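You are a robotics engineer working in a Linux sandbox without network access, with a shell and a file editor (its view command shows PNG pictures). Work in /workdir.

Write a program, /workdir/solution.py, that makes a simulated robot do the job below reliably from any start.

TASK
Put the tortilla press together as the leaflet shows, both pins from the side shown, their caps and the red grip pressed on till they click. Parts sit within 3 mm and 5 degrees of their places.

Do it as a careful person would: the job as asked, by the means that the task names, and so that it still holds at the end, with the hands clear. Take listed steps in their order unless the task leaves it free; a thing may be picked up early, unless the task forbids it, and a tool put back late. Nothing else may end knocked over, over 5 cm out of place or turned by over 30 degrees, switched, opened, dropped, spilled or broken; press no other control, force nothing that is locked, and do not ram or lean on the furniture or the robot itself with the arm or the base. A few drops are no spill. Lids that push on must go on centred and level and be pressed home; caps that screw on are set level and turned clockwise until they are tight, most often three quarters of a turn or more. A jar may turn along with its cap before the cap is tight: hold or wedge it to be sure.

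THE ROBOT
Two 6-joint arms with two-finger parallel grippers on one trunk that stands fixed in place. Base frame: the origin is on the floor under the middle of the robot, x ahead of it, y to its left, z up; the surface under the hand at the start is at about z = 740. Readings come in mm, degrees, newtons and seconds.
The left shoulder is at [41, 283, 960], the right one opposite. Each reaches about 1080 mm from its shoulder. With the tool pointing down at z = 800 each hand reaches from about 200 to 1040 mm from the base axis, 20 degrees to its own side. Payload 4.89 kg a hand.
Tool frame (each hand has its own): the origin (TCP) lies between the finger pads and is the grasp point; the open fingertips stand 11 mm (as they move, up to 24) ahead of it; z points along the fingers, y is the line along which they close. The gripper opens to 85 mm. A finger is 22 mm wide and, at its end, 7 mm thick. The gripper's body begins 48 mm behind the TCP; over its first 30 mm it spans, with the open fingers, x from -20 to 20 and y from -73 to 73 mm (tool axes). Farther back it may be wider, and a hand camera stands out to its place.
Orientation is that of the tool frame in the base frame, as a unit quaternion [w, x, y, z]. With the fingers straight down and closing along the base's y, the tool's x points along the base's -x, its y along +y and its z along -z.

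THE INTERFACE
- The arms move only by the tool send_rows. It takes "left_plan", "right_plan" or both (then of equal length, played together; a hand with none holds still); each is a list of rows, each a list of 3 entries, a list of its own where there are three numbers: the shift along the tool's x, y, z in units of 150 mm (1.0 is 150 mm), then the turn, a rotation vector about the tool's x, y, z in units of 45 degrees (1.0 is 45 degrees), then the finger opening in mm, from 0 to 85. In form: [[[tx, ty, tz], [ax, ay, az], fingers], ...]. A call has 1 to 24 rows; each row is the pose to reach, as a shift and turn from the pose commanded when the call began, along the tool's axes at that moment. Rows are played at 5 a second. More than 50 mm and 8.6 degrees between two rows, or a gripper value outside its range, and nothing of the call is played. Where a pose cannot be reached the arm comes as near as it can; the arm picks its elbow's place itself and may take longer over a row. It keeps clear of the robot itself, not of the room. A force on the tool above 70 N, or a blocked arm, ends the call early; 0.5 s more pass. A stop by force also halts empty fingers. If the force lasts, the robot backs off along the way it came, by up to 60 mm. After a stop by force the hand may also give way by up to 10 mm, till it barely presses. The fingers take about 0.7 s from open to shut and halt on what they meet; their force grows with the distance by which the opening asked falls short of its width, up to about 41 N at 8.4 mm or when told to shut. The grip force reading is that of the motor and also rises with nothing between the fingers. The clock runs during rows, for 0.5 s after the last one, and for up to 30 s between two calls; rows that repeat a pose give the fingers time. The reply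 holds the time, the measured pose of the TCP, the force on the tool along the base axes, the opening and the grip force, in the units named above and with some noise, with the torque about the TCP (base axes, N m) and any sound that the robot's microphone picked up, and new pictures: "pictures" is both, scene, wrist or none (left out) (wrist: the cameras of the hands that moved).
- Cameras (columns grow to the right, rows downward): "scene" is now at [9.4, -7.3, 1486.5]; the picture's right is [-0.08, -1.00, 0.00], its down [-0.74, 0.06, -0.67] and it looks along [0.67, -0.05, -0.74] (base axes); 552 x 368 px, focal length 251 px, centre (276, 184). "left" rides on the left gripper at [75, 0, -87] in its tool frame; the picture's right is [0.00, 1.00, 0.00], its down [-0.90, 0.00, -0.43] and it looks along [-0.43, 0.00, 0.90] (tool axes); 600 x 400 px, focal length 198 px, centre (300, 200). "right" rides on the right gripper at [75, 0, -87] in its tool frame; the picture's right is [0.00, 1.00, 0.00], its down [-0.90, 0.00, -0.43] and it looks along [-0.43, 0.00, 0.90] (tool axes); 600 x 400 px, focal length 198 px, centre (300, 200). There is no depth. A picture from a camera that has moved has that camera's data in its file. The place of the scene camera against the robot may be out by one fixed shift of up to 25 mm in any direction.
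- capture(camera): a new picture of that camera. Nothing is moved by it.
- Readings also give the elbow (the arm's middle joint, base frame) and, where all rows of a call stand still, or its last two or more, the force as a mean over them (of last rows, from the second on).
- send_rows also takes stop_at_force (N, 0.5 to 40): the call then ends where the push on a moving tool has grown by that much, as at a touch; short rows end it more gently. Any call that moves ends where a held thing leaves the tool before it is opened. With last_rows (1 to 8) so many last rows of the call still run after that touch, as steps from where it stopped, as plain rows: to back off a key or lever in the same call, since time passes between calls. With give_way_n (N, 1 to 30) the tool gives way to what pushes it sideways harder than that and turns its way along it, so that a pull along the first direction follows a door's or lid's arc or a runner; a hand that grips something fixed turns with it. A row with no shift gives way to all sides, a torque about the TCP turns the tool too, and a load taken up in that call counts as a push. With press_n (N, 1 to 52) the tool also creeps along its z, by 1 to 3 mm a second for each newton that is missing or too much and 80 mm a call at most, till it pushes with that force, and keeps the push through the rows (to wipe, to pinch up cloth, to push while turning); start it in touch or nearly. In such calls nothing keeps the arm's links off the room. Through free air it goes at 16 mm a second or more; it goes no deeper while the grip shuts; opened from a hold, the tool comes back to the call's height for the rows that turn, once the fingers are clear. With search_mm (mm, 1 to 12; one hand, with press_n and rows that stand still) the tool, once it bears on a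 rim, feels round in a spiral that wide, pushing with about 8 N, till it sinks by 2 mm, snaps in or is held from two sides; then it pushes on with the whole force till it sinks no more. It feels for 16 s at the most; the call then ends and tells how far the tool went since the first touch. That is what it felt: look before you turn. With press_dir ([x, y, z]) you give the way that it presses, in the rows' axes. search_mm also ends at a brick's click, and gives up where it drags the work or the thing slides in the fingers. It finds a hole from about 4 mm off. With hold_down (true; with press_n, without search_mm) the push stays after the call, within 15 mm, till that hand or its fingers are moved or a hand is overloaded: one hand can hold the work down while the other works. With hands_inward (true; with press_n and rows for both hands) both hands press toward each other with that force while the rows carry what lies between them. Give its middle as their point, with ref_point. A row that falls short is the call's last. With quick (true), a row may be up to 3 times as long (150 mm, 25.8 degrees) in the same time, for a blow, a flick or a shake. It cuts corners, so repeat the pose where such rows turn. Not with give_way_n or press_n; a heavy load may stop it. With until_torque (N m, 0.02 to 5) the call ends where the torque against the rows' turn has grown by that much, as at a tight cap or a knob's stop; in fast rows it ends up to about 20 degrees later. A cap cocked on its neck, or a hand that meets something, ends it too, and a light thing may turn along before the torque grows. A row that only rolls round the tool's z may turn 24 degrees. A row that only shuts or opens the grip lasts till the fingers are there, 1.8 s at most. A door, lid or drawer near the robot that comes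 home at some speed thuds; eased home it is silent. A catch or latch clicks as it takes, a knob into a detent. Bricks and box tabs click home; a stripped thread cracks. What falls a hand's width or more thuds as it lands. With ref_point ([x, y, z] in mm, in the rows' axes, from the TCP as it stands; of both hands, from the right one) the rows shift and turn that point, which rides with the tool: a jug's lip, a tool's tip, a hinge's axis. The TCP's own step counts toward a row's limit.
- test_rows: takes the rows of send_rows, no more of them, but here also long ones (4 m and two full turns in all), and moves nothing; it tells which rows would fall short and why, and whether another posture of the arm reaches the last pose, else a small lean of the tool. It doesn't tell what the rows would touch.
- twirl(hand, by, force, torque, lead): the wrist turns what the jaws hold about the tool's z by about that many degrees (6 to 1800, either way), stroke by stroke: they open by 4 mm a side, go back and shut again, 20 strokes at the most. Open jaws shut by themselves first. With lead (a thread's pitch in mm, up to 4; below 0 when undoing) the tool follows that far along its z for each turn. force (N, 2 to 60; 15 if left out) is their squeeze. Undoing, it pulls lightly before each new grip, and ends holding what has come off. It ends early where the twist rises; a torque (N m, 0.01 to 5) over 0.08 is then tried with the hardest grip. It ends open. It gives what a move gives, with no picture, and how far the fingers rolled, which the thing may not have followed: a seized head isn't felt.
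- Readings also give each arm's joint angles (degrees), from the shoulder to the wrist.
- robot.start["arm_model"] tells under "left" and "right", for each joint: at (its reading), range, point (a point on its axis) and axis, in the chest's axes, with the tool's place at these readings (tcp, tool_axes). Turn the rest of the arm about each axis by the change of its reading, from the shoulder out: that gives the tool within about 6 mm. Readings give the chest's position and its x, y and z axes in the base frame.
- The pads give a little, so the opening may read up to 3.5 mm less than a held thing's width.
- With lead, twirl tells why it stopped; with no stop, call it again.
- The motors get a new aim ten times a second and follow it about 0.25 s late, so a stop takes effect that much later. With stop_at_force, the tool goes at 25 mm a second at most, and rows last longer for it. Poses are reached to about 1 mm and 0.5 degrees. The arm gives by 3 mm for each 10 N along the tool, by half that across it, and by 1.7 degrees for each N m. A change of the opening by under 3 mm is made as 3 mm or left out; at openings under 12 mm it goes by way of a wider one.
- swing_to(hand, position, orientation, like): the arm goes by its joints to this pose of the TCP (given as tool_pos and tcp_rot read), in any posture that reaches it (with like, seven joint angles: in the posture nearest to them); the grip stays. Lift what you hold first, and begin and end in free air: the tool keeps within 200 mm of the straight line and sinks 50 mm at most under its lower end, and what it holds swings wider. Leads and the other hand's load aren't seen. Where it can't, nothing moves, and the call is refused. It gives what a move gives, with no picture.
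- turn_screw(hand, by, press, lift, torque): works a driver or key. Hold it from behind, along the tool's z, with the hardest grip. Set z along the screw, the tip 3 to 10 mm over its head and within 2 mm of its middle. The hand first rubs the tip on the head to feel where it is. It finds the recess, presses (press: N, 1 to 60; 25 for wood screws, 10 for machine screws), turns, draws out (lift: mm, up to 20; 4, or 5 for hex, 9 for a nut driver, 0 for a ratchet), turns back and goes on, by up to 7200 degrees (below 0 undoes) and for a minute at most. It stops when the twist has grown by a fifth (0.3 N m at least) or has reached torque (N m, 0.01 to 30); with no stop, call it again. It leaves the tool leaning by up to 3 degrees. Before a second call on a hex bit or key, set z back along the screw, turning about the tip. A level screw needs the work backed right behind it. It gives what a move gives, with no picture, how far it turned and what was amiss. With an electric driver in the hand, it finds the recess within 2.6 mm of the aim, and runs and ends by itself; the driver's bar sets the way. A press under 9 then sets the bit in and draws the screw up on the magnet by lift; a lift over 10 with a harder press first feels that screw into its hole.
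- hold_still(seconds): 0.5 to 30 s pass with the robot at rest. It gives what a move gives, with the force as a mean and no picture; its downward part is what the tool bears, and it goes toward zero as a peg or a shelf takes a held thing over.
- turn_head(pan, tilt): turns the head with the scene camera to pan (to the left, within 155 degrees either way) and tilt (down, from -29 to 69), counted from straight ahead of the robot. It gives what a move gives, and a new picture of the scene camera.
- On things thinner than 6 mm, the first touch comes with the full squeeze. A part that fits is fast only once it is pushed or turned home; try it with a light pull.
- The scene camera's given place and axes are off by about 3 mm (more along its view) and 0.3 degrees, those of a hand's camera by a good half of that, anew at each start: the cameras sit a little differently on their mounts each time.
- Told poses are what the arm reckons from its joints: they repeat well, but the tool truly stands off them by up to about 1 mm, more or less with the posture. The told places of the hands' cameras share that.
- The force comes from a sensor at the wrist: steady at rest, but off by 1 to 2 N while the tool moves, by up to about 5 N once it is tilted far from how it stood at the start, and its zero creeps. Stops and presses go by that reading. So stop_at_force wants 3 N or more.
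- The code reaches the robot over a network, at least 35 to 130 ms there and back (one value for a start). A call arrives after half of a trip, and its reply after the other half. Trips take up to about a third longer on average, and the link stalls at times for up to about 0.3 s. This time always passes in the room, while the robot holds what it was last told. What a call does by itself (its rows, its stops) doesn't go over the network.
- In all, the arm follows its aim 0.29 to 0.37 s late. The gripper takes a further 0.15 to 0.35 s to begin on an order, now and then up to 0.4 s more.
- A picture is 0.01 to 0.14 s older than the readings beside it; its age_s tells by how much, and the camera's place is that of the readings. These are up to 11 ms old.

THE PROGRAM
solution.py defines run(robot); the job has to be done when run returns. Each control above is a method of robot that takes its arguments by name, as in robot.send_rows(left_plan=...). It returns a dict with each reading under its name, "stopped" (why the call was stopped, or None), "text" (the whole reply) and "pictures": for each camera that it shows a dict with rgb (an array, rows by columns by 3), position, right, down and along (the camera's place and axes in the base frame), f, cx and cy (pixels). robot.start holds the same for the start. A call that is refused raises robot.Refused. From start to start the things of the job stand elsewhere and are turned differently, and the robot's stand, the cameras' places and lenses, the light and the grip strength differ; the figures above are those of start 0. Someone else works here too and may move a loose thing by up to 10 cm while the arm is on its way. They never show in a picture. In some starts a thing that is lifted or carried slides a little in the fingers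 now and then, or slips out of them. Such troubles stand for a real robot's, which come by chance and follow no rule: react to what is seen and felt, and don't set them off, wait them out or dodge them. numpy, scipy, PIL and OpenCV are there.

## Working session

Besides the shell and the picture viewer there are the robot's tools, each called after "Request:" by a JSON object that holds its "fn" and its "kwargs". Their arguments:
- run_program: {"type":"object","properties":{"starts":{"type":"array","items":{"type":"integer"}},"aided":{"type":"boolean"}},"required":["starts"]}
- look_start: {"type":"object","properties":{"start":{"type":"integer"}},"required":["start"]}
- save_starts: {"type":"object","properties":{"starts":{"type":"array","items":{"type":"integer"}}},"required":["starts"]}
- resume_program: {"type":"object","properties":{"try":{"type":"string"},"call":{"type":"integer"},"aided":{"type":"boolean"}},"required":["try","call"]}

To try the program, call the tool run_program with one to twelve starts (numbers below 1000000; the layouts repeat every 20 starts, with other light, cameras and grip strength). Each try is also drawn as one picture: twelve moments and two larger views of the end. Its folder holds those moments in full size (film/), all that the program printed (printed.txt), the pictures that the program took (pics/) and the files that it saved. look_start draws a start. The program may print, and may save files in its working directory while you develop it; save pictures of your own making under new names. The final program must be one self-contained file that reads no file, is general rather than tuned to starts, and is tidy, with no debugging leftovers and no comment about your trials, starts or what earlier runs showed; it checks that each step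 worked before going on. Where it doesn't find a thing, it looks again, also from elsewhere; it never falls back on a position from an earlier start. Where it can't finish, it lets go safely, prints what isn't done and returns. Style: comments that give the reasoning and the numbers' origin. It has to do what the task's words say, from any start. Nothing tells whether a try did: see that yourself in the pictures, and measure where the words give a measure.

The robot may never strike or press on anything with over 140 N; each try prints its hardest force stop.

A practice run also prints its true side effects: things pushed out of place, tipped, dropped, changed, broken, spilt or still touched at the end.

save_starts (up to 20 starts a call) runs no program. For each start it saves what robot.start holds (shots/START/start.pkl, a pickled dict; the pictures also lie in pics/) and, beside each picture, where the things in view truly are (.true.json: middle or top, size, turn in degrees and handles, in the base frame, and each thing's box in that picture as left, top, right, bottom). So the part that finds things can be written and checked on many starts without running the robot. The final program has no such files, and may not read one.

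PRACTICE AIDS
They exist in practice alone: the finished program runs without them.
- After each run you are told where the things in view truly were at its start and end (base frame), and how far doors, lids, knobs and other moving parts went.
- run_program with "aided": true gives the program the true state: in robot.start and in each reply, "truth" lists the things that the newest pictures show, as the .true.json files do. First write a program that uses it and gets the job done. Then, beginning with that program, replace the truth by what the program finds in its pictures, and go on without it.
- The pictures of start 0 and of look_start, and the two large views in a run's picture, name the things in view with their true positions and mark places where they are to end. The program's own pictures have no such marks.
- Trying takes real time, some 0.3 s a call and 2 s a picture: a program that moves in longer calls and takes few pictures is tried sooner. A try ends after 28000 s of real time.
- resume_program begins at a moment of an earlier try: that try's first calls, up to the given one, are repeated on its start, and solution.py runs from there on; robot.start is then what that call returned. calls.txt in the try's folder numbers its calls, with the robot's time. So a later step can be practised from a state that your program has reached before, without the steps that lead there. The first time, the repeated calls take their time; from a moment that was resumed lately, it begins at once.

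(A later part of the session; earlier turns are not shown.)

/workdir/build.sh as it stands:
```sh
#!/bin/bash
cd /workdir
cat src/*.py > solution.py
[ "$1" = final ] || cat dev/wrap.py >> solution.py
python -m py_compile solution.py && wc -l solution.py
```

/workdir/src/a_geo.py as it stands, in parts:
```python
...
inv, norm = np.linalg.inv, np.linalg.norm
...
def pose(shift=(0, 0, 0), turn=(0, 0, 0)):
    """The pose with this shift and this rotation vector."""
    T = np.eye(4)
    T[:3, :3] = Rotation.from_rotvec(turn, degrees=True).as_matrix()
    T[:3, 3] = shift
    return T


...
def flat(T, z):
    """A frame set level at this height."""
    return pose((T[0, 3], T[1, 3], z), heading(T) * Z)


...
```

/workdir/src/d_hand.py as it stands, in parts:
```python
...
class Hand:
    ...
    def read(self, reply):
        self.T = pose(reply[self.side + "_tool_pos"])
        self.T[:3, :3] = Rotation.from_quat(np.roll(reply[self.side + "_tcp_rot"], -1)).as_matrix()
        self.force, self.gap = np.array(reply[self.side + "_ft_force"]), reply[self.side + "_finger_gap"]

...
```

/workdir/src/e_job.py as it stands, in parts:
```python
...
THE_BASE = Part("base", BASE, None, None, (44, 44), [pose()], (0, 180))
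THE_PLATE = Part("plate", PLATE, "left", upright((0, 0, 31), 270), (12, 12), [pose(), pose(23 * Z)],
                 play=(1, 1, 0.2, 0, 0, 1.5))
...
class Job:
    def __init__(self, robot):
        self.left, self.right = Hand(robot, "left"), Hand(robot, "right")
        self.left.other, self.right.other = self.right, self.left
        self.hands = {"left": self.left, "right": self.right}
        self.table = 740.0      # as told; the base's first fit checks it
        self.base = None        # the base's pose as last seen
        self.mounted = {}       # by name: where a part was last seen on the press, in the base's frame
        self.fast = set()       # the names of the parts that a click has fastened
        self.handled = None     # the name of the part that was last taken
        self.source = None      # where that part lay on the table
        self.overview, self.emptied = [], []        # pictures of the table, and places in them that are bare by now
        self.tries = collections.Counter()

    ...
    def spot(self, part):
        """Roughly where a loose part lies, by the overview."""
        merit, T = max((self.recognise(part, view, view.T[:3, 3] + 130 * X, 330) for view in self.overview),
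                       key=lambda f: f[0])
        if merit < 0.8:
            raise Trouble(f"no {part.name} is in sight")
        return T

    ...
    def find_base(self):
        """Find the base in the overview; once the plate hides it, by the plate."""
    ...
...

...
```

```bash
        """Where to put the base: the straight slide and the turn on the spot that keep it best clear of all."""
        clear = self.clearance()
        # Circles (middle, radius) that cover the base with the fingers on a fork, and the hands' lanes to the low fork.
        body = np.array([[0, 0, 0, 83], [0, -95, 0, 36], [0, 97, 0, 36]])
        lanes = np.array([[x, -99, 0, 20] for x in (-100, -60, 60, 100, 125)])

        def room(T, circles):
            return (clear(carry(T, circles[:, :3])) - circles[:, 3]).min()

        turn, plans = wrap(-90 - heading(self.base)), []
        for x, y in itertools.product(range(460, 641, 15), range(-75, 76, 15)):
            shift = np.r_[(x, y) - self.base[:2, 3], 0]
            slide = min(room(pose(t * shift) @ self.base, body) + 20 * (1 - t) for t in np.linspace(0.15, 1, 10))
            spin = min(room(pose(shift) @ self.base @ pose(turn=t * turn * Z), body) for t in np.linspace(0, 1, 13))
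            work = room(pose((x, y, self.table), -90 * Z), np.vstack([body, lanes]))
            plans.append((min(slide, spin, work, 30) + min(work, 60) / 5 - np.hypot(x - 540, y) / 30, x, y))
        return np.array([*max(plans)[1:], self.table])

    def drag(self, hand, shift, turn):
        """Take the base by a fork's cheeks, slide it and turn it."""
        ways = []
        for hole, side in itertools.product((LOW, TALL), (90, 270)):
            path = [pose(t * shift) @ self.base @ pose(turn=t * turn * Z) @ upright(hole, side)
                    for t in np.linspace(0, 1, 8)]
            wrist = np.abs(np.unwrap([hand.wrist(T) for T in path], period=360)).max()
            stretch = max(hand.arm(T)[1] for T in path)
            # Within the arm's means, the fork that leads is best: the base then trails behind it.
            lead = (path[0] - self.base)[:3, 3] @ shift / 30
            ways.append((100 * (max(wrist - 168, 0) + max(stretch - 880, 0)) + wrist - lead, path))
        path = min(ways, key=lambda w: w[0])[1]
        self.close_on(hand, THE_BASE, path[0], room=11)
        hand.move(*path[1:])
        self.let_go(hand)

    def place_base(self):
        """Slide the base (2 kg, nothing to lift it by) in front of the robot, with the tall fork away from it.

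        There the right hand reaches the pins' side of both forks, and the left hand the caps' side. The
        fork creeps out of the pads by an eighth of the way, so it is taken anew after 55 mm or 30 degrees.
        """
        goal, facing = self.work_place(), heading(self.base)
        hand = self.left if self.base[1, 3] > 0 else self.right
        self.park(hand.other)
        for _ in range(24):
            around, self.base = self.base[:3, 3], None
            merit, T = self.recognise(THE_BASE, self.look_down(hand, around, heading(hand.aim)), around, 110)
            if merit < 0.8:
                raise Trouble("the base is not where it was")
            self.base = flat(T, self.table)
            shift = goal - self.base[:3, 3]
            facing = -90 if norm(shift) < 35 else facing
            turn = wrap(facing - heading(self.base))
            if norm(shift) < 20 and abs(turn) < 6:
                return
            shift, turn = shift * min(55 / norm(shift), 1), np.clip(turn, -30, 30)
            self.drag(hand, shift, turn)
            self.base = pose(shift) @ self.base
        raise Trouble("the base does not follow the hand")

    # ---- putting together

    def tool_on(self, hand, part, T):
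        """The tool's pose on a part. Short of the wrist's stop, the fingers turn the part the rest of the way."""
        wrist = hand.wrist(T @ part.grasp)
        return T @ part.grasp @ pose(turn=(wrist - np.clip(wrist, -171, 171)) * Z)

    def take(self, name):
        """Pick a part up, from the press if it lies there amiss, or else from the table."""
        part = SEATS[name][0]
        hand = self.hands[part.side]
        self.park(hand.other)
        if name in self.mounted:
            T = self.base @ self.mounted.pop(name)
        else:
            T = self.source = self.find(hand, part)
        self.handled = name
        self.close_on(hand, part, self.tool_on(hand, part, T), room=8)
        hand.part, hand.held = part, inv(part.grasp)
        self.emptied.append(carry(T, part.middle))
        return hand

    def lay_in(self, name):
        """Lay the plate or the lever on the press, with its eye between its fork's cheeks."""
        hand, seat = self.take(name), SEATS[name][1]
        for _ in range(3):
            # 28 mm up, the eye is just over the cheeks.
            self.travel(hand, raised(self.base @ seat @ inv(hand.held), 28))
            tool = self.sight(hand, watched=False)["base"].T @ seat @ inv(hand.held)
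            hand.move(raised(tool, 26))
            hand.move(raised(tool, -4), touch=4)
            if hand.T[2, 3] - tool[2, 3] < 6:
                return self.let_go(hand)
        raise Trouble(f"the {name}'s eye does not enter the fork")

    def touch_with(self, hand, T, lean):
        """Bring the shut fingertips up against the origin of T, along its -x."""
        self.travel(hand, pusher(T @ pose(15 * X), lean), 0)
        hand.move(pusher(T, lean), touch=4)

    def draw_off(self, hand, goal):
        """Draw the held part off the press along its axis, or leave it there if it sticks."""
        if hand.feel(goal) > 5:
            self.let_go(hand)
            raise Trouble(f"the {self.handled} sticks")

    def slide_on(self, name, guide, way, short):
        """Slide a pin, a cap or the grip along its axis to its seat on the part `guide`.

        It engages `way` mm before its seat, and is on if it gets to within `short` mm of it. The other
        hand watches from the side; under a cap it backs the pin's head as well.
        """
        (part, seat), begun = SEATS[name], name in self.mounted
        target = self.base @ seat
        hand = self.take(name)

        def tool(out, aside=(0, 0)):
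            return target @ pose((out, *aside)) @ inv(hand.held)

        if begun:
            self.draw_off(hand, tool(way + 6))
        if part is THE_PIN:
            self.travel(hand.other, pusher(target @ pose(-72 * X, 180 * Z), 50), 0)
        elif part is THE_CAP:
            self.touch_with(hand.other, self.base @ SEATS[guide][1] @ pose(17 * X), 50)
        else:
            self.travel(hand.other, pusher(target @ pose((45, -75, 0), -90 * Z), 50), 0)
        watching = hand.other.aim
        # The pin's tip must stand well out to show to the watching hand over the fork.
        stand_off = way + (30 if part is THE_PIN else 16)
        self.travel(hand, tool(stand_off))
        # A part finds its way in from 2 mm off, but the grip from only 1 mm too low.
        for y, z in ((0, 0.3), (0, 1.8), (1.8, 0.3), (-1.8, 0.3), (0, -1.5)):
            guided = self.sight(hand, watched=True)[guide].T
            target = level(guided @ (inv(SEATS[guide][1]) if guide in SEATS else np.eye(4)) @ seat)
            if part is THE_PIN:     # the pin's hand would meet the watching one with its camera
                hand.other.move(watching @ pose(-110 * Z))
            hand.move(tool(way + 5, (y, z)), step=15)
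            if hand.feel(tool(0, (y, z))) < short:
                return self.let_go(hand)
            self.draw_off(hand, tool(way + 5))
            hand.move(tool(stand_off))
            hand.other.move(watching)
        raise Trouble(f"the {name} does not go on")

    def press_home(self, name, backing, lean):
        """Push a cap or the grip on till it clicks, against the other hand at `backing` (base's frame).

        The base alone would slide at 7 N. The arms give by 3 mm for each 10 N, so each step of 1.5 mm
        adds 5 N; a push fit takes 45 N at most.
        """
        part = SEATS[name][0]
        hand = self.hands[part.side]
        contacts = {hand.other: self.base @ backing, hand: self.base @ self.mounted[name] @ pose(part.ends[1])}
        clicks, rest = hand.clicks, {}
        for pushing, T in contacts.items():
            self.touch_with(pushing, T, lean)
        ways = {pushing: -T[:3, 0] for pushing, T in contacts.items()}
        starts, rest = {pushing: pushing.aim for pushing in ways}, {pushing: pushing.force for pushing in ways}
        for step in np.arange(1.5, 30, 1.5):
            if hand.clicks > clicks or max((rest[h] - h.force) @ way for h, way in ways.items()) > 54:
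                break
            play({h: [pose(step * way) @ starts[h]] * 2 for h, way in ways.items()})
        play({h: h.route([pose(-8 * way) @ starts[h]], 4) for h, way in ways.items()})
        if hand.clicks == clicks:
            raise Trouble(f"the {name} did not click")
        self.fast |= set(itertools.takewhile(lambda n: n != name, SEATS)) | {name}

    def centre(self, name):
        """The hinges have play, 2.5 degrees either way: shutting the fingers on a part sets it straight."""
        part, seat = SEATS[name]
        hand = self.hands[part.side]
        self.park(hand.other)
        self.close_on(hand, part, self.base @ seat @ part.grasp, room=14)
        self.let_go(hand)

    def next_step(self):
        """The first thing in the leaflet's order that the last inspection found wanting."""
        def crooked(leaf, held_by):
            # Half the task's 3 mm at first; then more, so that a bias of the pictures can't hold the job up.
            return self.off(held_by)[0] > 1.5 + 0.5 * self.tries[self.centre, held_by]

        for leaf in ("plate", "lever"):
            pin, cap = f"{leaf}'s pin", f"{leaf}'s cap"
            if cap not in self.fast:
                # The pin's tip draws an eye into line from 2.2 mm off. If it fails twice, the eye is laid anew.
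                if pin not in self.mounted and (
                        (self.off(leaf) > (6, 2.2)).any() or
                        self.tries[self.slide_on, pin] >= 2 * self.tries[self.lay_in, leaf] > 0):
                    return self.lay_in, leaf
                if cap in self.mounted:
                    return self.press_home, cap, SEATS[pin][1] @ pose(17 * X), 50
                if self.off(pin)[0] > 5:
                    return self.slide_on, pin, "base", 55, 5
                return self.slide_on, cap, pin, 11, 5
            if list(self.mounted)[-1] == cap and crooked(leaf, leaf):
                return self.centre, leaf
        if "grip" not in self.mounted:
            return self.slide_on, "grip", "lever", 50, 25
        if "grip" not in self.fast:
            return self.press_home, "grip", pose((0, 115, 48), 90 * Z), 15
        if crooked("lever", "grip"):
            return self.centre, "grip"
        return None

    def work(self):
        """Carry on with the job from whatever state it is in."""
        for hand in self.hands.values():
            if not hand.calibrated:
                self.calibrate(hand)
        self.survey()
        if self.base is None or not self.handled:
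            self.find_base()
        if not self.handled:
            self.place_base()
            self.survey()
        while True:
            self.inspect(self.hands[SEATS[self.handled or "plate"][0].side])
            step = self.next_step()
            if step is None or self.tries[step[:2]] == 6:
                return
            self.tries[step[:2]] += 1
            step[0](*step[1:])


def run(robot):
    job = Job(robot)
    for _ in range(16):
        try:
            job.work()
            break
        except Trouble as trouble:
            print(f"Looking again: {trouble}.")
            job.recover()
    job.recover()
    undone = [name for name in SEATS if name not in job.fast or job.off(name).max() > 3]
    print("Not done: " + ", ".join(undone) + "." if undone else "The press is put together.")
E
cat > dev/wrap.py <<'E'


# ---- development wrapper (not part of the final program)
import pickle, sys, traceback, time
np.set_printoptions(precision=1, suppress=True, linewidth=200)
_out = open('log.txt', 'w'); _print = print
def print(*a, **k):
    _print(*a, file=_out, flush=True)
    if a and not str(a[0]).startswith((' ', '==')): _print('%.0fs' % _clock[0], *[str(x)[:400] for x in a])
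_n = [0]; _truth = {}; _clock = [0]; _calls = [0]
_KEY = {id(BASE): ('press base', [0, 1, 34]), id(PLATE): ('press plate', [0, -13, 13.5]), id(LEVER): ('press lever', [0, -102.5, 0]),
        id(PIN): ('hinge pin', [-19, 0, 0]), id(CAP): ('pin cap', [0, 0, 0]), id(GRIP): ('lever grip', [0, 0, 0])}
class _Robot:
    def __init__(s, r): s.r = r; s.start = r.start; s.Refused = r.Refused
    def capture(s, camera):
        r = s.r.capture(camera=camera); _n[0] += 1; _calls[0] += 1
        p = r['pictures'][camera]; p['n'] = _n[0]; p['truth'] = r.get('truth') or []
        cv2.imwrite('v%03d.png' % _n[0], p['rgb'][..., ::-1])
        return r
    def send_rows(s, **k):
        _calls[0] += 1
        r = s.r.send_rows(**k); _clock[0] = r['clock']
        extra = [l for l in r['text'].split('\n') if not l.startswith(('left_', 'right_', 'chest', 'head pan', 'clock', 'stopped in row')) and 'joints allow' not in l and 'mean' not in l]
        who = sys._getframe(2).f_code.co_name
        if who == 'feel' and not r['stopped'] and not extra:
            L = sys._getframe(2).f_locals; h = L['self']; f = np.array(r[h.side + '_ft_force']) - L['rest']; w = L['way']
            _feel.append('%.0f(%.0f %.0f %.0f)' % (L['left'], -f @ w, f @ np.cross(Z, w), f[2]) if norm(f) > 2 else '.')
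        elif r['stopped'] or extra or k.get('stop_at_force') or who in ('grip', 'press_home'):
            print('   %.0fs #%d' % (r['clock'], _calls[0]), sys._getframe(3).f_code.co_name if who in ('move', 'grip') else who, *['%s %s F %s gap %s' % (h[0], np.array(r[h + '_tool_pos']), np.array(r[h + '_ft_force']), r[h + '_finger_gap']) for h in ('left', 'right') if h + '_plan' in k],
                  'TOUCH' if r['stopped'] and 'as was asked;' in r['stopped'] else (r['stopped'] or ''), extra or '')
        return r
_feel = []; _hf = Hand.feel
def _hfeel(s, goal):
    _feel.clear(); r = None
    try: r = _hf(s, goal); return r
    finally: print('  feel', ''.join(x if x == '.' else ' ' + x + ' ' for x in _feel), 'short', r and round(r, 1), 'aside', (s.T - goal)[:3, 3])
Hand.feel = _hfeel
_vinit = View.__init__
def _v(s, picture, *a, **k):
    _vinit(s, picture, *a, **k); s.n = picture.get('n'); s.truth = picture.get('truth', [])
    _views[s.n] = [s.n, s.T, s.play, [(_sh(h), h.T) for h in s.hiders], s.f, s.truth]
View.__init__ = _v; _views = {}
def _cmp(b, views):
    if id(b.shape) not in _KEY: return ''
    name, c0 = _KEY[id(b.shape)]; c = carry(b.T, c0)
    ts = [t for v in views for t in v.truth if t['name'] == name]
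    if not ts: return '%s %.2f at %s' % (name.split()[-1], b.match, c) + (' h %.1f' % heading(b.T) if b.shape is BASE else '')
    t = min(ts[::-1], key=lambda t: norm(c - t['centre']))
    return '%s %.2f e %s %.1f t%d' % (name.split()[-1], b.match, c - t['centre'], wrap(heading(b.T) - t['yaw']), t['tilt'])
_fit = fit; _log = []
def _sh(b): return _KEY[id(b.shape)][0] if id(b.shape) in _KEY else (b.shape.colour, b.shape.pieces)
def fit(bodies, views, reach=8):
    rec = dict(who=[sys._getframe(i).f_code.co_name for i in (1, 2)], reach=reach, bodies=[[_sh(b), b.T, b.play] for b in bodies],
               on=[bodies.index(b.on) if b.on in bodies else None for b in bodies], views=[[v.n, v.T, v.play, None, v.f] for v in views])
    _fit(bodies, views, reach)
    rec['after'] = [(b.T, b.match) for b in bodies]; rec['vafter'] = [v.T for v in views]; _log.append(rec)
    if rec['who'][0] in ('inspect', 'find_base', 'find') or rec['who'][0] == 'sight' and reach == 5:
        print('  fit', len(_log) - 1, rec['who'][0], [v.n for v in views], ' | '.join(_cmp(b, views) for b in bodies))
_refine = Job.refine
def _r(s, part, guess, views, turns):
    k = len(_log); b = _refine(s, part, guess, views, turns)
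    if sys._getframe(1).f_code.co_name != 'recognise':
        print('  refine', k, [v.n for v in views], _cmp(b, views), np.array([100 * r['after'][0][1] for r in _log[k:]]).astype(int))
    return b
Job.refine = _r
_rec = Job.recognise
def _rc(s, part, view, around, radius):
    m, T = _rec(s, part, view, around, radius)
    if radius < 200 or m > .6: print('  recognise', view.n, '%.2f' % m, '' if T is None else _cmp(Body(part.shape, T), [view]))
    return m, T
Job.recognise = _rc
_sight = Job.sight
def _s(s, hand, *a, **k):
    r = _sight(s, hand, *a, **k); print('  slid', twist(hand.held @ hand.part.grasp), 'gap', hand.gap); return r
Job.sight = _s
_cal = Hand.find_mount
def _c(s):
    r = _cal(s); print('  mount', s.side, '%.2f' % r[0], r[1][:3, 3]); return r
Hand.find_mount = _c
_wp = Job.work_place
def _w(s):
    r = _wp(s); print('  work place', r, 'from', s.base[:3, 3], heading(s.base)); return r
Job.work_place = _w
_ns = Job.next_step
def _nx(s):
    r = _ns(s); print('  off', *['%s %s' % (n, s.off(n)) for n in s.mounted])
    print('==', r and (r[0].__name__, r[1]), '%.0fs #%d cpu %.0f' % (_clock[0], _calls[0], time.process_time())); return r
Job.next_step = _nx
_run = run
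def run(robot):
    try: _run(_Robot(robot))
    except Exception: print(traceback.format_exc()[-380:])
    finally: pickle.dump(dict(fits=_log, views=_views), open('fits.pkl', 'wb'))
E
cat > dev/rp.py <<'E'
# replay of recorded fits: exec after vt.py
SH={'press base':BASE,'press plate':PLATE,'press lever':LEVER,'hinge pin':PIN,'pin cap':CAP,'lever grip':GRIP}
C0={'press base':[0,1,34],'press plate':[0,-13,13.5],'press lever':[0,-102.5,0],'hinge pin':[-19,0,0],'pin cap':[0,0,0],'lever grip':[0,0,0]}
def rundir(r):
    return glob.glob('/workdir/runs/%03d_*'%r)[0] if isinstance(r,int) else '/workdir/runs/%03d_start%s'%(int(r.split('.')[0]),r.split('.')[1])
_F={}
def rec(r):
    if r not in _F: _F[r]=pickle.load(open(rundir(r)+'/fits.pkl','rb'))
    return _F[r]
def fits(r): return rec(r)['fits']
def shp(s): return SH[s] if isinstance(s,str) else Shape(s[0],*s[1])
def pic(r,n,f): return dict(rgb=cv2.imread(rundir(r)+'/v%03d.png'%n)[...,::-1].copy(),f=f,cx=300.,cy=200.)
def view(r,n,T=None):
    n,T0,play,hid,f,truth=rec(r)['views'][n]
    v=View(pic(r,n,f),T0 if T is None else T,[Body(shp(s),H) for s,H in hid],play); v.n=n; v.truth=truth; return v
def load(r,k,after=False):
    e=fits(r)[k]
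    views=[view(r,w[0],e['vafter'][i] if after else w[1]) for i,w in enumerate(e['views'])]
    bodies=[Body(shp(s),e['after'][i][0] if after else T,play) for i,(s,T,play) in enumerate(e['bodies'])]
    for b,(s,_,_),o in zip(bodies,e['bodies'],e['on']): b.name=s; b.on=None if o is None else bodies[o]
    return bodies,views
def err(b,views):
    c=carry(b.T,C0[b.name]); ts=[t for v in views for t in v.truth if t['name']==b.name]
    if not ts: return np.full(3,np.nan),None
    t=min(ts[::-1],key=lambda t:norm(c-t['centre'])); return c-t['centre'],t
E
./build.sh; python -m pyflakes solution.py 2>/dev/null | head
```

```text
1105 solution.py
```

```bash
cd /workdir && python - <<'E'
p='src/e_job.py'; s=open(p).read()
def rep(a,b):
    global s
    assert s.count(a)==1,(s.count(a),a); s=s.replace(a,b)
rep('''            self.base = None
            self.mounted.pop(name if name not in self.fast else None, None)
''','''            self.base = None
''')
rep('''        self.base = None
        if "plate" in self.mounted:
            self.base = flat(self.spot(THE_PLATE), self.table)
            return
        T = self.spot(THE_BASE)
''','''        self.base = None
        if self.handled and (T := self.spot(THE_PLATE))[2, 3] > self.table + 12:
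            self.base = flat(T, self.table)
            return
        self.placed, T = False, self.spot(THE_BASE)
''')
rep('''        self.base = None        # the base's pose as last seen
''','''        self.base = None        # the base's pose as last seen
        self.placed = False     # whether it stands where it can be worked on
''')
rep('''        self.source = None      # where that part lay on the table
''','''        self.source = None      # where that part lay on the table
        self.clicks = 0         # the clicks that had been heard by then
''')
rep('''        self.handled = name
''','''        self.handled, self.clicks = name, hand.clicks
''')
rep('''            if norm(shift) < 20 and abs(turn) < 6:
                return
''','''            if norm(shift) < 20 and abs(turn) < 6:
                self.placed = True
                return
''')
rep('''        if self.base is None or not self.handled:
            self.find_base()
        if not self.handled:
''','''        if self.base is None or not self.placed:
            self.find_base()
        if not self.placed:
''')
rep('''        contacts = {hand.other: self.base @ backing, hand: self.base @ self.mounted[name] @ pose(part.ends[1])}
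        clicks, rest = hand.clicks, {}
        for pushing, T in contacts.items():
            self.touch_with(pushing, T, lean)
        ways = {pushing: -T[:3, 0] for pushing, T in contacts.items()}
        starts, rest = {pushing: pushing.aim for pushing in ways}, {pushing: pushing.force for pushing in ways}
        for step in np.arange(1.5, 30, 1.5):
            if hand.clicks > clicks or max((rest[h] - h.force) @ way for h, way in ways.items()) > 54:
''','''        ways = {}
        for h, T in ((hand, self.mounted[name] @ pose(part.ends[1])), (hand.other, backing)):
            self.touch_with(h, self.base @ T, lean)
            ways[h] = -(self.base @ T)[:3, 0]
        starts, rest = {h: h.aim for h in ways}, {h: h.force for h in ways}
        for step in np.arange(1.5, 30, 1.5):
            if hand.clicks > self.clicks or max((rest[h] - h.force) @ way for h, way in ways.items()) > 54:
''')
rep('''        if hand.clicks == clicks:
''','''        if hand.clicks == self.clicks:
''')
open(p,'w').write(s)
E
./build.sh
```

```text
1106 solution.py
```

Request:
{"fn": "run_program", "kwargs": {"starts": [1,2,7,9], "aided": true}}

```text
start 1: the program ran to its end; ended at 891 s after 453 calls; force stops 0; side effects: none; picture: runs/017_start1/film.png
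truly, at the start (base frame, mm): press base middle [578.0, -109.0, 774.0], turned 90.0 degrees; press plate middle [689.0, 187.0, 753.0], turned 62.0 degrees; press lever middle [551.0, -355.0, 762.0], turned -10.0 degrees; hinge pin middle [668.0, -315.0, 755.0], turned -102.0 degrees; hinge pin middle [717.0, -325.0, 755.0], turned -102.0 degrees; lever grip middle [832.0, -324.0, 752.0], turned 160.0 degrees; pin cap middle [574.0, 347.0, 748.0], turned 92.0 degrees; pin cap middle [745.0, 343.0, 748.0], turned 53.0 degrees; narrow drying board middle [549.0, -363.0, 747.0], turned -100.0 degrees; pin rest middle [692.0, -320.0, 746.0], turned -102.0 degrees; instruction leaflet middle [958.0, 266.0, 873.0], turned -89.0 degrees
truly, at the end (base frame, mm): press base middle [537.0, -26.0, 774.0], turned -84.0 degrees; press plate middle [523.0, -27.0, 776.0], turned -84.0 degrees; press lever middle [536.0, -26.0, 797.0], turned -84.0 degrees; hinge pin middle [438.0, -40.0, 772.0], turned -169.0 degrees; hinge pin middle [637.0, -17.0, 797.0], turned -173.0 degrees; lever grip middle [439.0, -36.0, 797.0], turned -50.0 degrees; pin cap middle [434.0, -6.0, 772.0], turned -173.0 degrees; pin cap middle [634.0, 16.0, 797.0], turned -173.0 degrees; narrow drying board middle [549.0, -363.0, 747.0], turned -100.0 degrees; pin rest middle [692.0, -320.0, 746.0], turned -102.0 degrees
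103s Looking again: the fingers missed the base.
737s Looking again: no grip is in sight.
891s The press is put together.

start 2: the program ran to its end; ended at 666 s after 337 calls; force stops 0; side effects: none; picture: runs/017_start2/film.png
truly, at the start (base frame, mm): press base middle [588.0, 11.0, 774.0], turned -78.0 degrees; press plate middle [609.0, 243.0, 753.0], turned -101.0 degrees; press lever middle [671.0, -276.0, 762.0], turned 6.0 degrees; hinge pin middle [842.0, -74.0, 755.0], turned -54.0 degrees; hinge pin middle [882.0, -45.0, 755.0], turned -54.0 degrees; lever grip middle [906.0, -266.0, 752.0], turned 175.0 degrees; pin cap middle [559.0, 396.0, 748.0], turned 122.0 degrees; pin cap middle [675.0, 440.0, 748.0], turned 127.0 degrees; narrow drying board middle [672.0, -283.0, 747.0], turned -84.0 degrees; instruction leaflet middle [981.0, 419.0, 873.0], turned -109.0 degrees; pin rest middle [862.0, -60.0, 746.0], turned -54.0 degrees
truly, at the end (base frame, mm): press base middle [536.0, 3.0, 774.0], turned -88.0 degrees; press plate middle [522.0, 3.0, 776.0], turned -88.0 degrees; press lever middle [534.0, 4.0, 797.0], turned -88.0 degrees; hinge pin middle [436.0, -3.0, 773.0], turned -163.0 degrees; hinge pin middle [636.0, 3.0, 797.0], turned -177.0 degrees; lever grip middle [436.0, 2.0, 797.0], turned -65.0 degrees; pin cap middle [635.0, 37.0, 797.0], turned -176.0 degrees; pin cap middle [435.0, 31.0, 773.0], turned -1.0 degrees; narrow drying board middle [672.0, -283.0, 747.0], turned -84.0 degrees
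666s The press is put together.

start 7: the program ran to its end; ended at 973 s after 538 calls; force stops 0; side effects: none; picture: runs/017_start7/film.png
truly, at the start (base frame, mm): press base middle [655.0, -88.0, 774.0], turned 0.0 degrees; press plate middle [651.0, 168.0, 753.0], turned -106.0 degrees; press lever middle [499.0, -329.0, 762.0], turned 3.0 degrees; hinge pin middle [639.0, -272.0, 755.0], turned -115.0 degrees; hinge pin middle [685.0, -293.0, 755.0], turned -115.0 degrees; lever grip middle [694.0, -427.0, 752.0], turned 168.0 degrees; pin cap middle [671.0, 381.0, 748.0], turned 94.0 degrees; pin cap middle [703.0, 322.0, 748.0], turned 65.0 degrees; narrow drying board middle [499.0, -337.0, 747.0], turned -87.0 degrees; pin rest middle [662.0, -283.0, 746.0], turned -115.0 degrees; instruction leaflet middle [892.0, 127.0, 873.0], turned -92.0 degrees
truly, at the end (base frame, mm): press base middle [490.0, -19.0, 774.0], turned -87.0 degrees; press plate middle [477.0, -20.0, 776.0], turned -87.0 degrees; press lever middle [488.0, -18.0, 797.0], turned -87.0 degrees; hinge pin middle [391.0, -26.0, 773.0], turned 2.0 degrees; hinge pin middle [568.0, -70.0, 746.0], turned 146.0 degrees; lever grip middle [694.0, -427.0, 752.0], turned 168.0 degrees; pin cap middle [390.0, 8.0, 773.0], turned -176.0 degrees; pin cap middle [703.0, 322.0, 748.0], turned 65.0 degrees; narrow drying board middle [499.0, -337.0, 747.0], turned -87.0 degrees; pin rest middle [662.0, -283.0, 746.0], turned -114.0 degrees
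274s Looking again: the pin slipped out of the fingers.
616s Looking again: the lever's pin sticks.
658s Looking again: the fingers met something at the pin.
701s Looking again: the lever slipped out of the fingers.
745s Looking again: the fingers met something at the pin.
786s Looking again: the fingers met something at the pin.
826s Looking again: the lever slipped out of the fingers.
897s Looking again: the fingers met something at the pin.
939s Looking again: the fingers met something at the pin.
973s Not done: lever, lever's pin, lever's cap, grip.

start 9: the program ran to its end; ended at 787 s after 410 calls; force stops 0; side effects: none; picture: runs/017_start9/film.png
truly, at the start (base frame, mm): press base middle [618.0, -39.0, 774.0], turned 65.0 degrees; press plate middle [749.0, 201.0, 753.0], turned -82.0 degrees; press lever middle [649.0, -374.0, 762.0], turned -6.0 degrees; hinge pin middle [820.0, -196.0, 755.0], turned -127.0 degrees; hinge pin middle [860.0, -227.0, 755.0], turned -127.0 degrees; lever grip middle [921.0, -341.0, 752.0], turned 176.0 degrees; pin cap middle [567.0, 311.0, 748.0], turned 63.0 degrees; pin cap middle [890.0, 335.0, 748.0], turned 63.0 degrees; narrow drying board middle [648.0, -381.0, 747.0], turned -96.0 degrees; pin rest middle [840.0, -211.0, 746.0], turned -127.0 degrees
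truly, at the end (base frame, mm): press base middle [537.0, -11.0, 774.0], turned -84.0 degrees; press plate middle [523.0, -14.0, 776.0], turned -84.0 degrees; press lever middle [536.0, -13.0, 797.0], turned -84.0 degrees; hinge pin middle [438.0, -24.0, 772.0], turned -1.0 degrees; hinge pin middle [637.0, -4.0, 797.0], turned -173.0 degrees; lever grip middle [438.0, -23.0, 797.0], turned -12.0 degrees; pin cap middle [435.0, 9.0, 772.0], turned -174.0 degrees; pin cap middle [634.0, 29.0, 797.0], turned -174.0 degrees; narrow drying board middle [648.0, -381.0, 747.0], turned -96.0 degrees; pin rest middle [840.0, -211.0, 746.0], turned -127.0 degrees
786s Not done: lever.
```

```bash
cd /workdir && grep -v 'recognise\|mount' runs/017_start7/log.txt | cut -c1-190 | sed -n '/centre\|slide_on/,$p' | head -95
```

```text
== ('slide_on', "plate's pin") 247s #139 cpu 13
  refine 73 [32, 33] pin 0.82 e [ 0.1 -1.3  0. ] 1.0 t90 [81 50]
  fit 75 find [33] pin 0.79 e [ 0.2 -1.5  0.1] 0.9 t90
   263s #146 close_on r [ 626.6 -301.5  773.1] F [0.6 0.9 1. ] gap 34.5  
   265s #147 close_on r [ 626.6 -301.5  773.2] F [0.7 0.8 1.1] gap 18.3  
   274s #149 travel r [ 393.6 -140.5  830.4] F [-0.4  0.6  0.3] gap 0.0 stopped in row 12 (right hand): the held thing left the tool; the commanded pose is now the measured one 
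Looking again: the pin slipped out of the fingers.
  fit 76 inspect [38, 39] base 0.75 e [ 1.  -0.5  0.4] -0.3 t0 | plate 0.96 e [ 0.  -0.5  1. ] -0.2 t0 | pin 0.00 e [ 68.1 -34.5  27.5] -112.3 t95
  fit 77 inspect [38, 39] base 0.75 e [ 1.  -0.5  0.4] -0.3 t0 | plate 0.96 e [ 0.  -0.5  1. ] -0.2 t0 | pin 0.00 e [ 68.6 -49.5  27.5] -112.3 t95
  fit 78 inspect [38, 39] base 0.75 e [ 1.  -0.5  0.4] -0.3 t0 | plate 0.96 e [ 0.  -0.5  1. ] -0.2 t0 | pin 0.00 e [ 69.  -64.5  27.5] -112.3 t95
  off plate [0.6 0.9]
== ('slide_on', "plate's pin") 305s #166 cpu 16
  refine 93 [40, 41] pin 0.92 e [ 1.  -0.4  0.5] -93.0 t95 [58 92]
  fit 95 find [41] pin 0.93 e [ 1.3 -0.6  0.6] -92.9 t95
   320s #173 close_on r [334.6 -18.6 766.6] F [0.6 0.9 1.5] gap 34.8  
   322s #174 close_on r [334.5 -18.6 766.7] F [0.3 0.4 1.7] gap 18.3  
  fit 97 sight [42, 43] pin 0.81 e [ 0.3 -0.9  0.3] -91.0 t91 | base 0.47 e [0.8 0.8 0.1] -0.4 t0 | plate 0.78 e [ 1.4 -0.5  0.7] -0.7 t0
  slid [ 0.5  0.1 -1.4  0.1 -2.4 -0.2] gap 18.0
  feel .. 52(1 1 -2) .... 40(-0 0 -2) ............... 0(3 0 0)  short 0.6 aside [ 0.4 -0.6 -0.8]
   371s #205 let_go r [391.7 -55.3 789.9] F [-1.3 -0.9  2.4] gap 30.3  
  fit 98 inspect [44, 45] base 0.73 e [ 1.3 -0.2  0.4] -0.3 t0 | plate 0.92 e [ 0.5 -0.1  1. ] 0.0 t0 | pin 0.80 e [-0.2 -0.8  0.6] -89.3 t90
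  off plate [2.1 0.2] plate's pin [0.4 0.7]
== ('slide_on', "plate's cap") 383s #211 cpu 19
  refine 155 [46, 47] cap 0.99 e [-0.5 -0.2  0. ] 0.3 t90 [99 60 78 63]
  fit 159 find [47] cap 1.00 e [-0.5 -0.3  0. ] 0.3 t90
   401s #218 close_on l [669.6 385.7 766. ] F [-0.1  1.   0. ] gap 34.5  
   404s #219 close_on l [669.6 385.7 766.1] F [-0.1  0.6  0.1] gap 18.3  
   411s #221 touch_with r [393.1 -85.4 780.4] F [-1.  -0.6  2.4] gap 0.0 TOUCH 
  fit 165 sight [48, 49] cap 0.51 e [-0.2 -1.5 -1.1] -87.7 t90 | base 0.41 e [ 1.9 -2.3 -0. ] -0.3 t0 | plate 0.78 e [ 1.6 -1.7  0.5] 0.4 t0 | pin 0.75 e [ 0.4 -2.1 -0.1] -88.5 t90
  slid [-1.2  0.1  1.3  0.1  0.9 -0.1] gap 18.3
  feel . 10(4 -0 -0)  8(7 0 0)  8(7 -0 1)  8(7 -0 1)  8(7 -0 0)  8(7 -0 1)  short 9.4 aside [0.8 9.4 0.7]
  feel  6(6 1 -1)  3(7 1 -1)  3(7 1 -1)  3(7 0 -2)  3(7 1 -2)  short 4.0 aside [ 1.1 -3.9  0.5]
  fit 171 sight [50, 51] cap 0.53 e [-0.5 -1.4 -1.1] -10.3 t91 | base 0.40 e [ 1.8 -2.7 -0.1] -0.2 t0 | plate 0.75 e [ 1.3 -2.1  0.4] 0.4 t0 | pin 0.65 e [ 0.3 -2.6 -0.4] -88.8 t89
  slid [-1.3  0.1  1.3 -0.1  1.3 -0.1] gap 18.3
  feel .. 9(5 -1 -3)  6(2 -0 -4)  4(0 -0 -4)  1(3 0 -1)  0(5 -0 -1)  0(5 -0 -1)  0(5 -0 -1)  0(5 -0 -1)  0(5 0 -1)  short 0.7 aside [-0.2  0.6 -1.9]
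   458s #254 let_go l [390.   13.8 791.6] F [-0.2  0.6  0.5] gap 30.0  
  fit 172 inspect [52, 53] base 0.64 e [ 0.4 -0.3 -0.2] -0.5 t0 | plate 0.95 e [-0.5 -0.2  0.4] -0.1 t0 | pin 0.69 e [-0.9 -0.2 -0.1] -89.2 t90 | cap 0.97 e [-0.4 -0.5  0.9] -164.4 t90
  off plate [2.1 0.1] plate's pin [0.7 0.5] plate's cap [1.4 0. ]
== ('press_home', "plate's cap") 471s #260 cpu 28
   480s #262 touch_with l [389.1  42.  780.2] F [0.9 1.7 1.4] gap 0.0  
   486s #264 touch_with r [391.8 -87.8 780.1] F [-1.1 -1.5  2.8] gap 0.0 TOUCH 
   487s #265 press_home l [389.1  41.7 780.5] F [0.8 2.6 1.5] gap 0.0 r [391.9 -87.6 780.1] F [-1.3 -3.8  2.7] gap 0.0  
   488s #266 press_home l [389.   41.5 780.6] F [0.7 8.9 1.5] gap 0.0 r [392.1 -87.3 780.3] F [ -1.8 -10.2   3. ] gap 0.0  
   489s #267 press_home l [389.3  41.4 780.4] F [ 0.2 13.1  1.3] gap 0.0 r [391.5 -87.1 780.4] F [ -1.6 -13.6   2.5] gap 0.0  
   490s #268 press_home l [389.2  41.4 780.5] F [ 0.2 16.3  1.3] gap 0.0 r [391.8 -86.9 780.6] F [ -0.9 -16.8   1.9] gap 0.0  
   491s #269 press_home l [388.9  41.  780.7] F [-0.1 22.3  1.8] gap 0.0 r [391.6 -86.3 780.1] F [ -0.9 -20.5   2.1] gap 0.0  ['heard: snap']
   493s #270 press_home l [388.5  49.9 780.1] F [ 0.8 -0.6  1.8] gap 0.0 r [392.1 -96.  780.8] F [-1.8  0.8  1.7] gap 0.0  
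  fit 173 inspect [54, 55] base 0.65 e [ 0.4  0.2 -0. ] -0.1 t0 | plate 0.93 e [-0.5 -0.6  0.5] 0.1 t0 | pin 0.70 e [-1.  -0.6  0. ] -88.9 t89 | cap 0.94 e [-0.4 -0.1  0. ] -94.2 t89
  off plate [2.  0.2] plate's pin [0.5 0.7] plate's cap [0.  0.1]
== ('centre', 'plate') 506s #275 cpu 28
   512s #278 close_on l [489.5 -20.2 794.3] F [-0.2  0.6  0.2] gap 40.5  
   514s #279 close_on l [489.3 -20.1 794.3] F [0.  0.7 0.1] gap 12.0  
   516s #280 let_go l [489.4 -20.1 794.3] F [-0.1  0.4 -0.2] gap 24.3  
  fit 174 inspect [56, 57] base 0.58 e [ 0.7 -0.1 -0.1] 0.0 t0 | plate 0.96 e [-0.1  0.   0.5] 0.2 t0 | pin 0.61 e [-0.7 -0.1 -0. ] -88.6 t90 | cap 0.94 e [-0.2 -0.6 -0.1] -92.1 t90
  off plate [0.7 0.1] plate's pin [0.6 0.8] plate's cap [0.1 0.1]
== ('lay_in', 'lever') 523s #286 cpu 28
  refine 191 [58, 59] lever 0.82 e [ 0.2  0.1 -0.1] -0.2 t90 [81 40]
  fit 193 find [59] lever 0.83 e [ 0.4  0.2 -0.1] -0.2 t90
   540s #293 close_on r [ 498.3 -312.9  780.3] F [-0.8  0.1  2.2] gap 32.1  
   542s #294 close_on r [ 498.3 -312.9  780.4] F [-0.9  0.1  2.2] gap 15.9  
  fit 195 sight [60] lever 0.81 e [ 0.8 -0.8  0.9] -0.1 t90 | base 0.64 e [0.9 0.1 0.2] -0.0 t0 | plate 0.99 e [0.1 0.2 0.7] 0.2 t0 | pin 0.00 e [-0.5  0.2  0.2] -88.7 t90 | cap 0.00 e [-313
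  slid [-1.1  0.5 -0.2  0.1  0.6 -0.2] gap 15.9
   554s #299 lay_in r [505.4 -18.9 815.3] F [-0.9 -0.2  1.8] gap 15.9 TOUCH 
   556s #300 let_go r [505.4 -18.9 815.3] F [-0.5  0.2  1.2] gap 27.9  
  fit 196 inspect [61, 62] base 0.58 e [1.1 0.1 0.5] -0.0 t0 | plate 0.95 e [0.5 0.3 1. ] 0.3 t0 | pin 0.77 e [-0.3 -0.1  0.5] -88.6 t90 | cap 0.97 e [ 0.2 -0.3  0.5] -92.2 t90 | lever 0.77 
  off plate [0.8 0.4] plate's pin [0.3 0.8] plate's cap [0.1 0.2] lever [1.5 0.4]
== ('slide_on', "lever's pin") 566s #306 cpu 33
  refine 209 [63, 64] pin 0.75 e [-0.4 -0.8  0. ] -2.3 t90 [75 58]
  fit 211 find [64] pin 0.81 e [-0.4 -1.   0.1] -2.2 t90
   582s #313 close_on r [ 672.1 -321.8  772.8] F [ 0.  -0.2  2.3] gap 34.5  
   584s #314 close_on r [ 672.2 -321.8  772.9] F [ 0.2 -0.3  2.7] gap 18.3  
  fit 213 sight [65, 66] pin 0.86 e [-0.3 -1.2  3.2] 179.1 t105 | base 0.41 e [ 0.3  0.7 -0.3] 0.1 t0 | plate 0.88 e [-1.  -0.1  0.2] 0.4 t0 | pin 0.44 e [-0.9  0.3 -0.4] -88.5 t90 | cap 0.9
  slid [ 1.8  0.1  0.8 -0.  -8.3 -0.2] gap 18.3
  feel . 55(6 1 1)  52(8 -0 1)  52(8 -0 1)  52(8 -0 1)  52(8 -1 1)  short 54.9 aside [  2.7 -54.8   0.9]
  feel  5(8 -1 0)  5(9 -1 0)  5(8 -1 -0)  5(8 -1 0)  5(8 -1 0)  short 5.2 aside [0.5 5.2 0.1]
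   614s #332 let_go r [ 594.  -106.3  815.3] F [-0.5  0.   1.6] gap 30.3  
Looking again: the lever's pin sticks.
  fit 214 inspect [71, 72] base 0.57 e [ 1.3 -0.2  0.4] -0.2 t0 | plate 0.95 e [ 0.7 -0.2  1. ] 0.1 t0 | pin 0.78 e [ 0.  -0.7  0.4] -88.9 t90 | cap 0.98 e [-0.1  0.1  0.4] -92.4 t90 | lever
  fit 215 inspect [71, 72] base 0.57 e [ 1.3 -0.2  0.4] -0.2 t0 | plate 0.95 e [ 0.7 -0.2  1. ] 0.1 t0 | pin 0.78 e [ 0.  -0.7  0.4] -88.8 t90 | cap 0.98 e [-0.1  0.1  0.4] -92.4 t90 | lever
  fit 216 inspect [71, 72] base 0.57 e [ 1.3 -0.2  0.4] -0.2 t0 | plate 0.95 e [ 0.7 -0.2  1. ] 0.1 t0 | pin 0.78 e [ 0.  -0.7  0.4] -88.8 t90 | cap 0.98 e [-0.1  0.1  0.4] -92.4 t90 | lever
  off plate [1.  0.4] plate's pin [0.3 0.7] plate's cap [0.1 0.1] lever [0.8 0.6]
== ('slide_on', "lever's pin") 644s #350 cpu 38
  refine 225 [73, 74] pin 0.73 e [ 0.7 -1.1  0. ] 86.3 t95 [52 72]
  fit 227 find [74] pin 0.78 e [ 0.4 -1.1  0.1] 86.5 t95
   658s #357 close_on r [550.8 -94.3 792.6] F [ 0.  -0.1  3.1] gap 34.8 TOUCH 
Looking again: the fingers met something at the pin.
  fit 228 inspect [79, 80] base 0.59 e [ 1.2 -0.1  0.5] -0.3 t0 | plate 0.95 e [ 0.6 -0.2  1.1] -0.1 t0 | pin 0.77 e [-0.1 -0.6  0.6] -88.7 t90 | cap 0.97 e [ 0.  -0.7  0.5] -91.5 t90 | leve
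  fit 229 inspect [79, 80] base 0.58 e [ 1.2 -0.1  0.5] -0.3 t0 | plate 0.95 e [ 0.6 -0.2  1.1] -0.1 t0 | pin 0.76 e [-0.1 -0.6  0.6] -88.8 t90 | cap 0.97 e [ 0.  -0.7  0.5] -91.5 t90 | leve
  fit 230 inspect [79, 80] base 0.59 e [ 1.2 -0.1  0.5] -0.3 t0 | plate 0.95 e [ 0.6 -0.2  1.1] -0.1 t0 | pin 0.76 e [-0.1 -0.6  0.6] -88.8 t90 | cap 0.97 e [ 0.  -0.7  0.5] -91.5 t90 | leve
  off plate [0.9 0.3] plate's pin [0.1 0.9] plate's cap [0.  0.1] lever [0.7 0.6]
== ('lay_in', 'lever') 686s #374 cpu 43
   697s #378 close_on r [504.6 -18.2 814.6] F [-0.6  0.8  1.8] gap 31.5  
   699s #379 close_on r [504.6 -18.2 814.7] F [-1.1 -0.3  3. ] gap 15.9  
   701s #380 travel r [503.9 -18.4 843.3] F [-0.9  0.1  1.7] gap 0.0 stopped in row 2 (right hand): the held thing left the tool; the commanded pose is now the measured one 
Looking again: the lever slipped out of the fingers.
```

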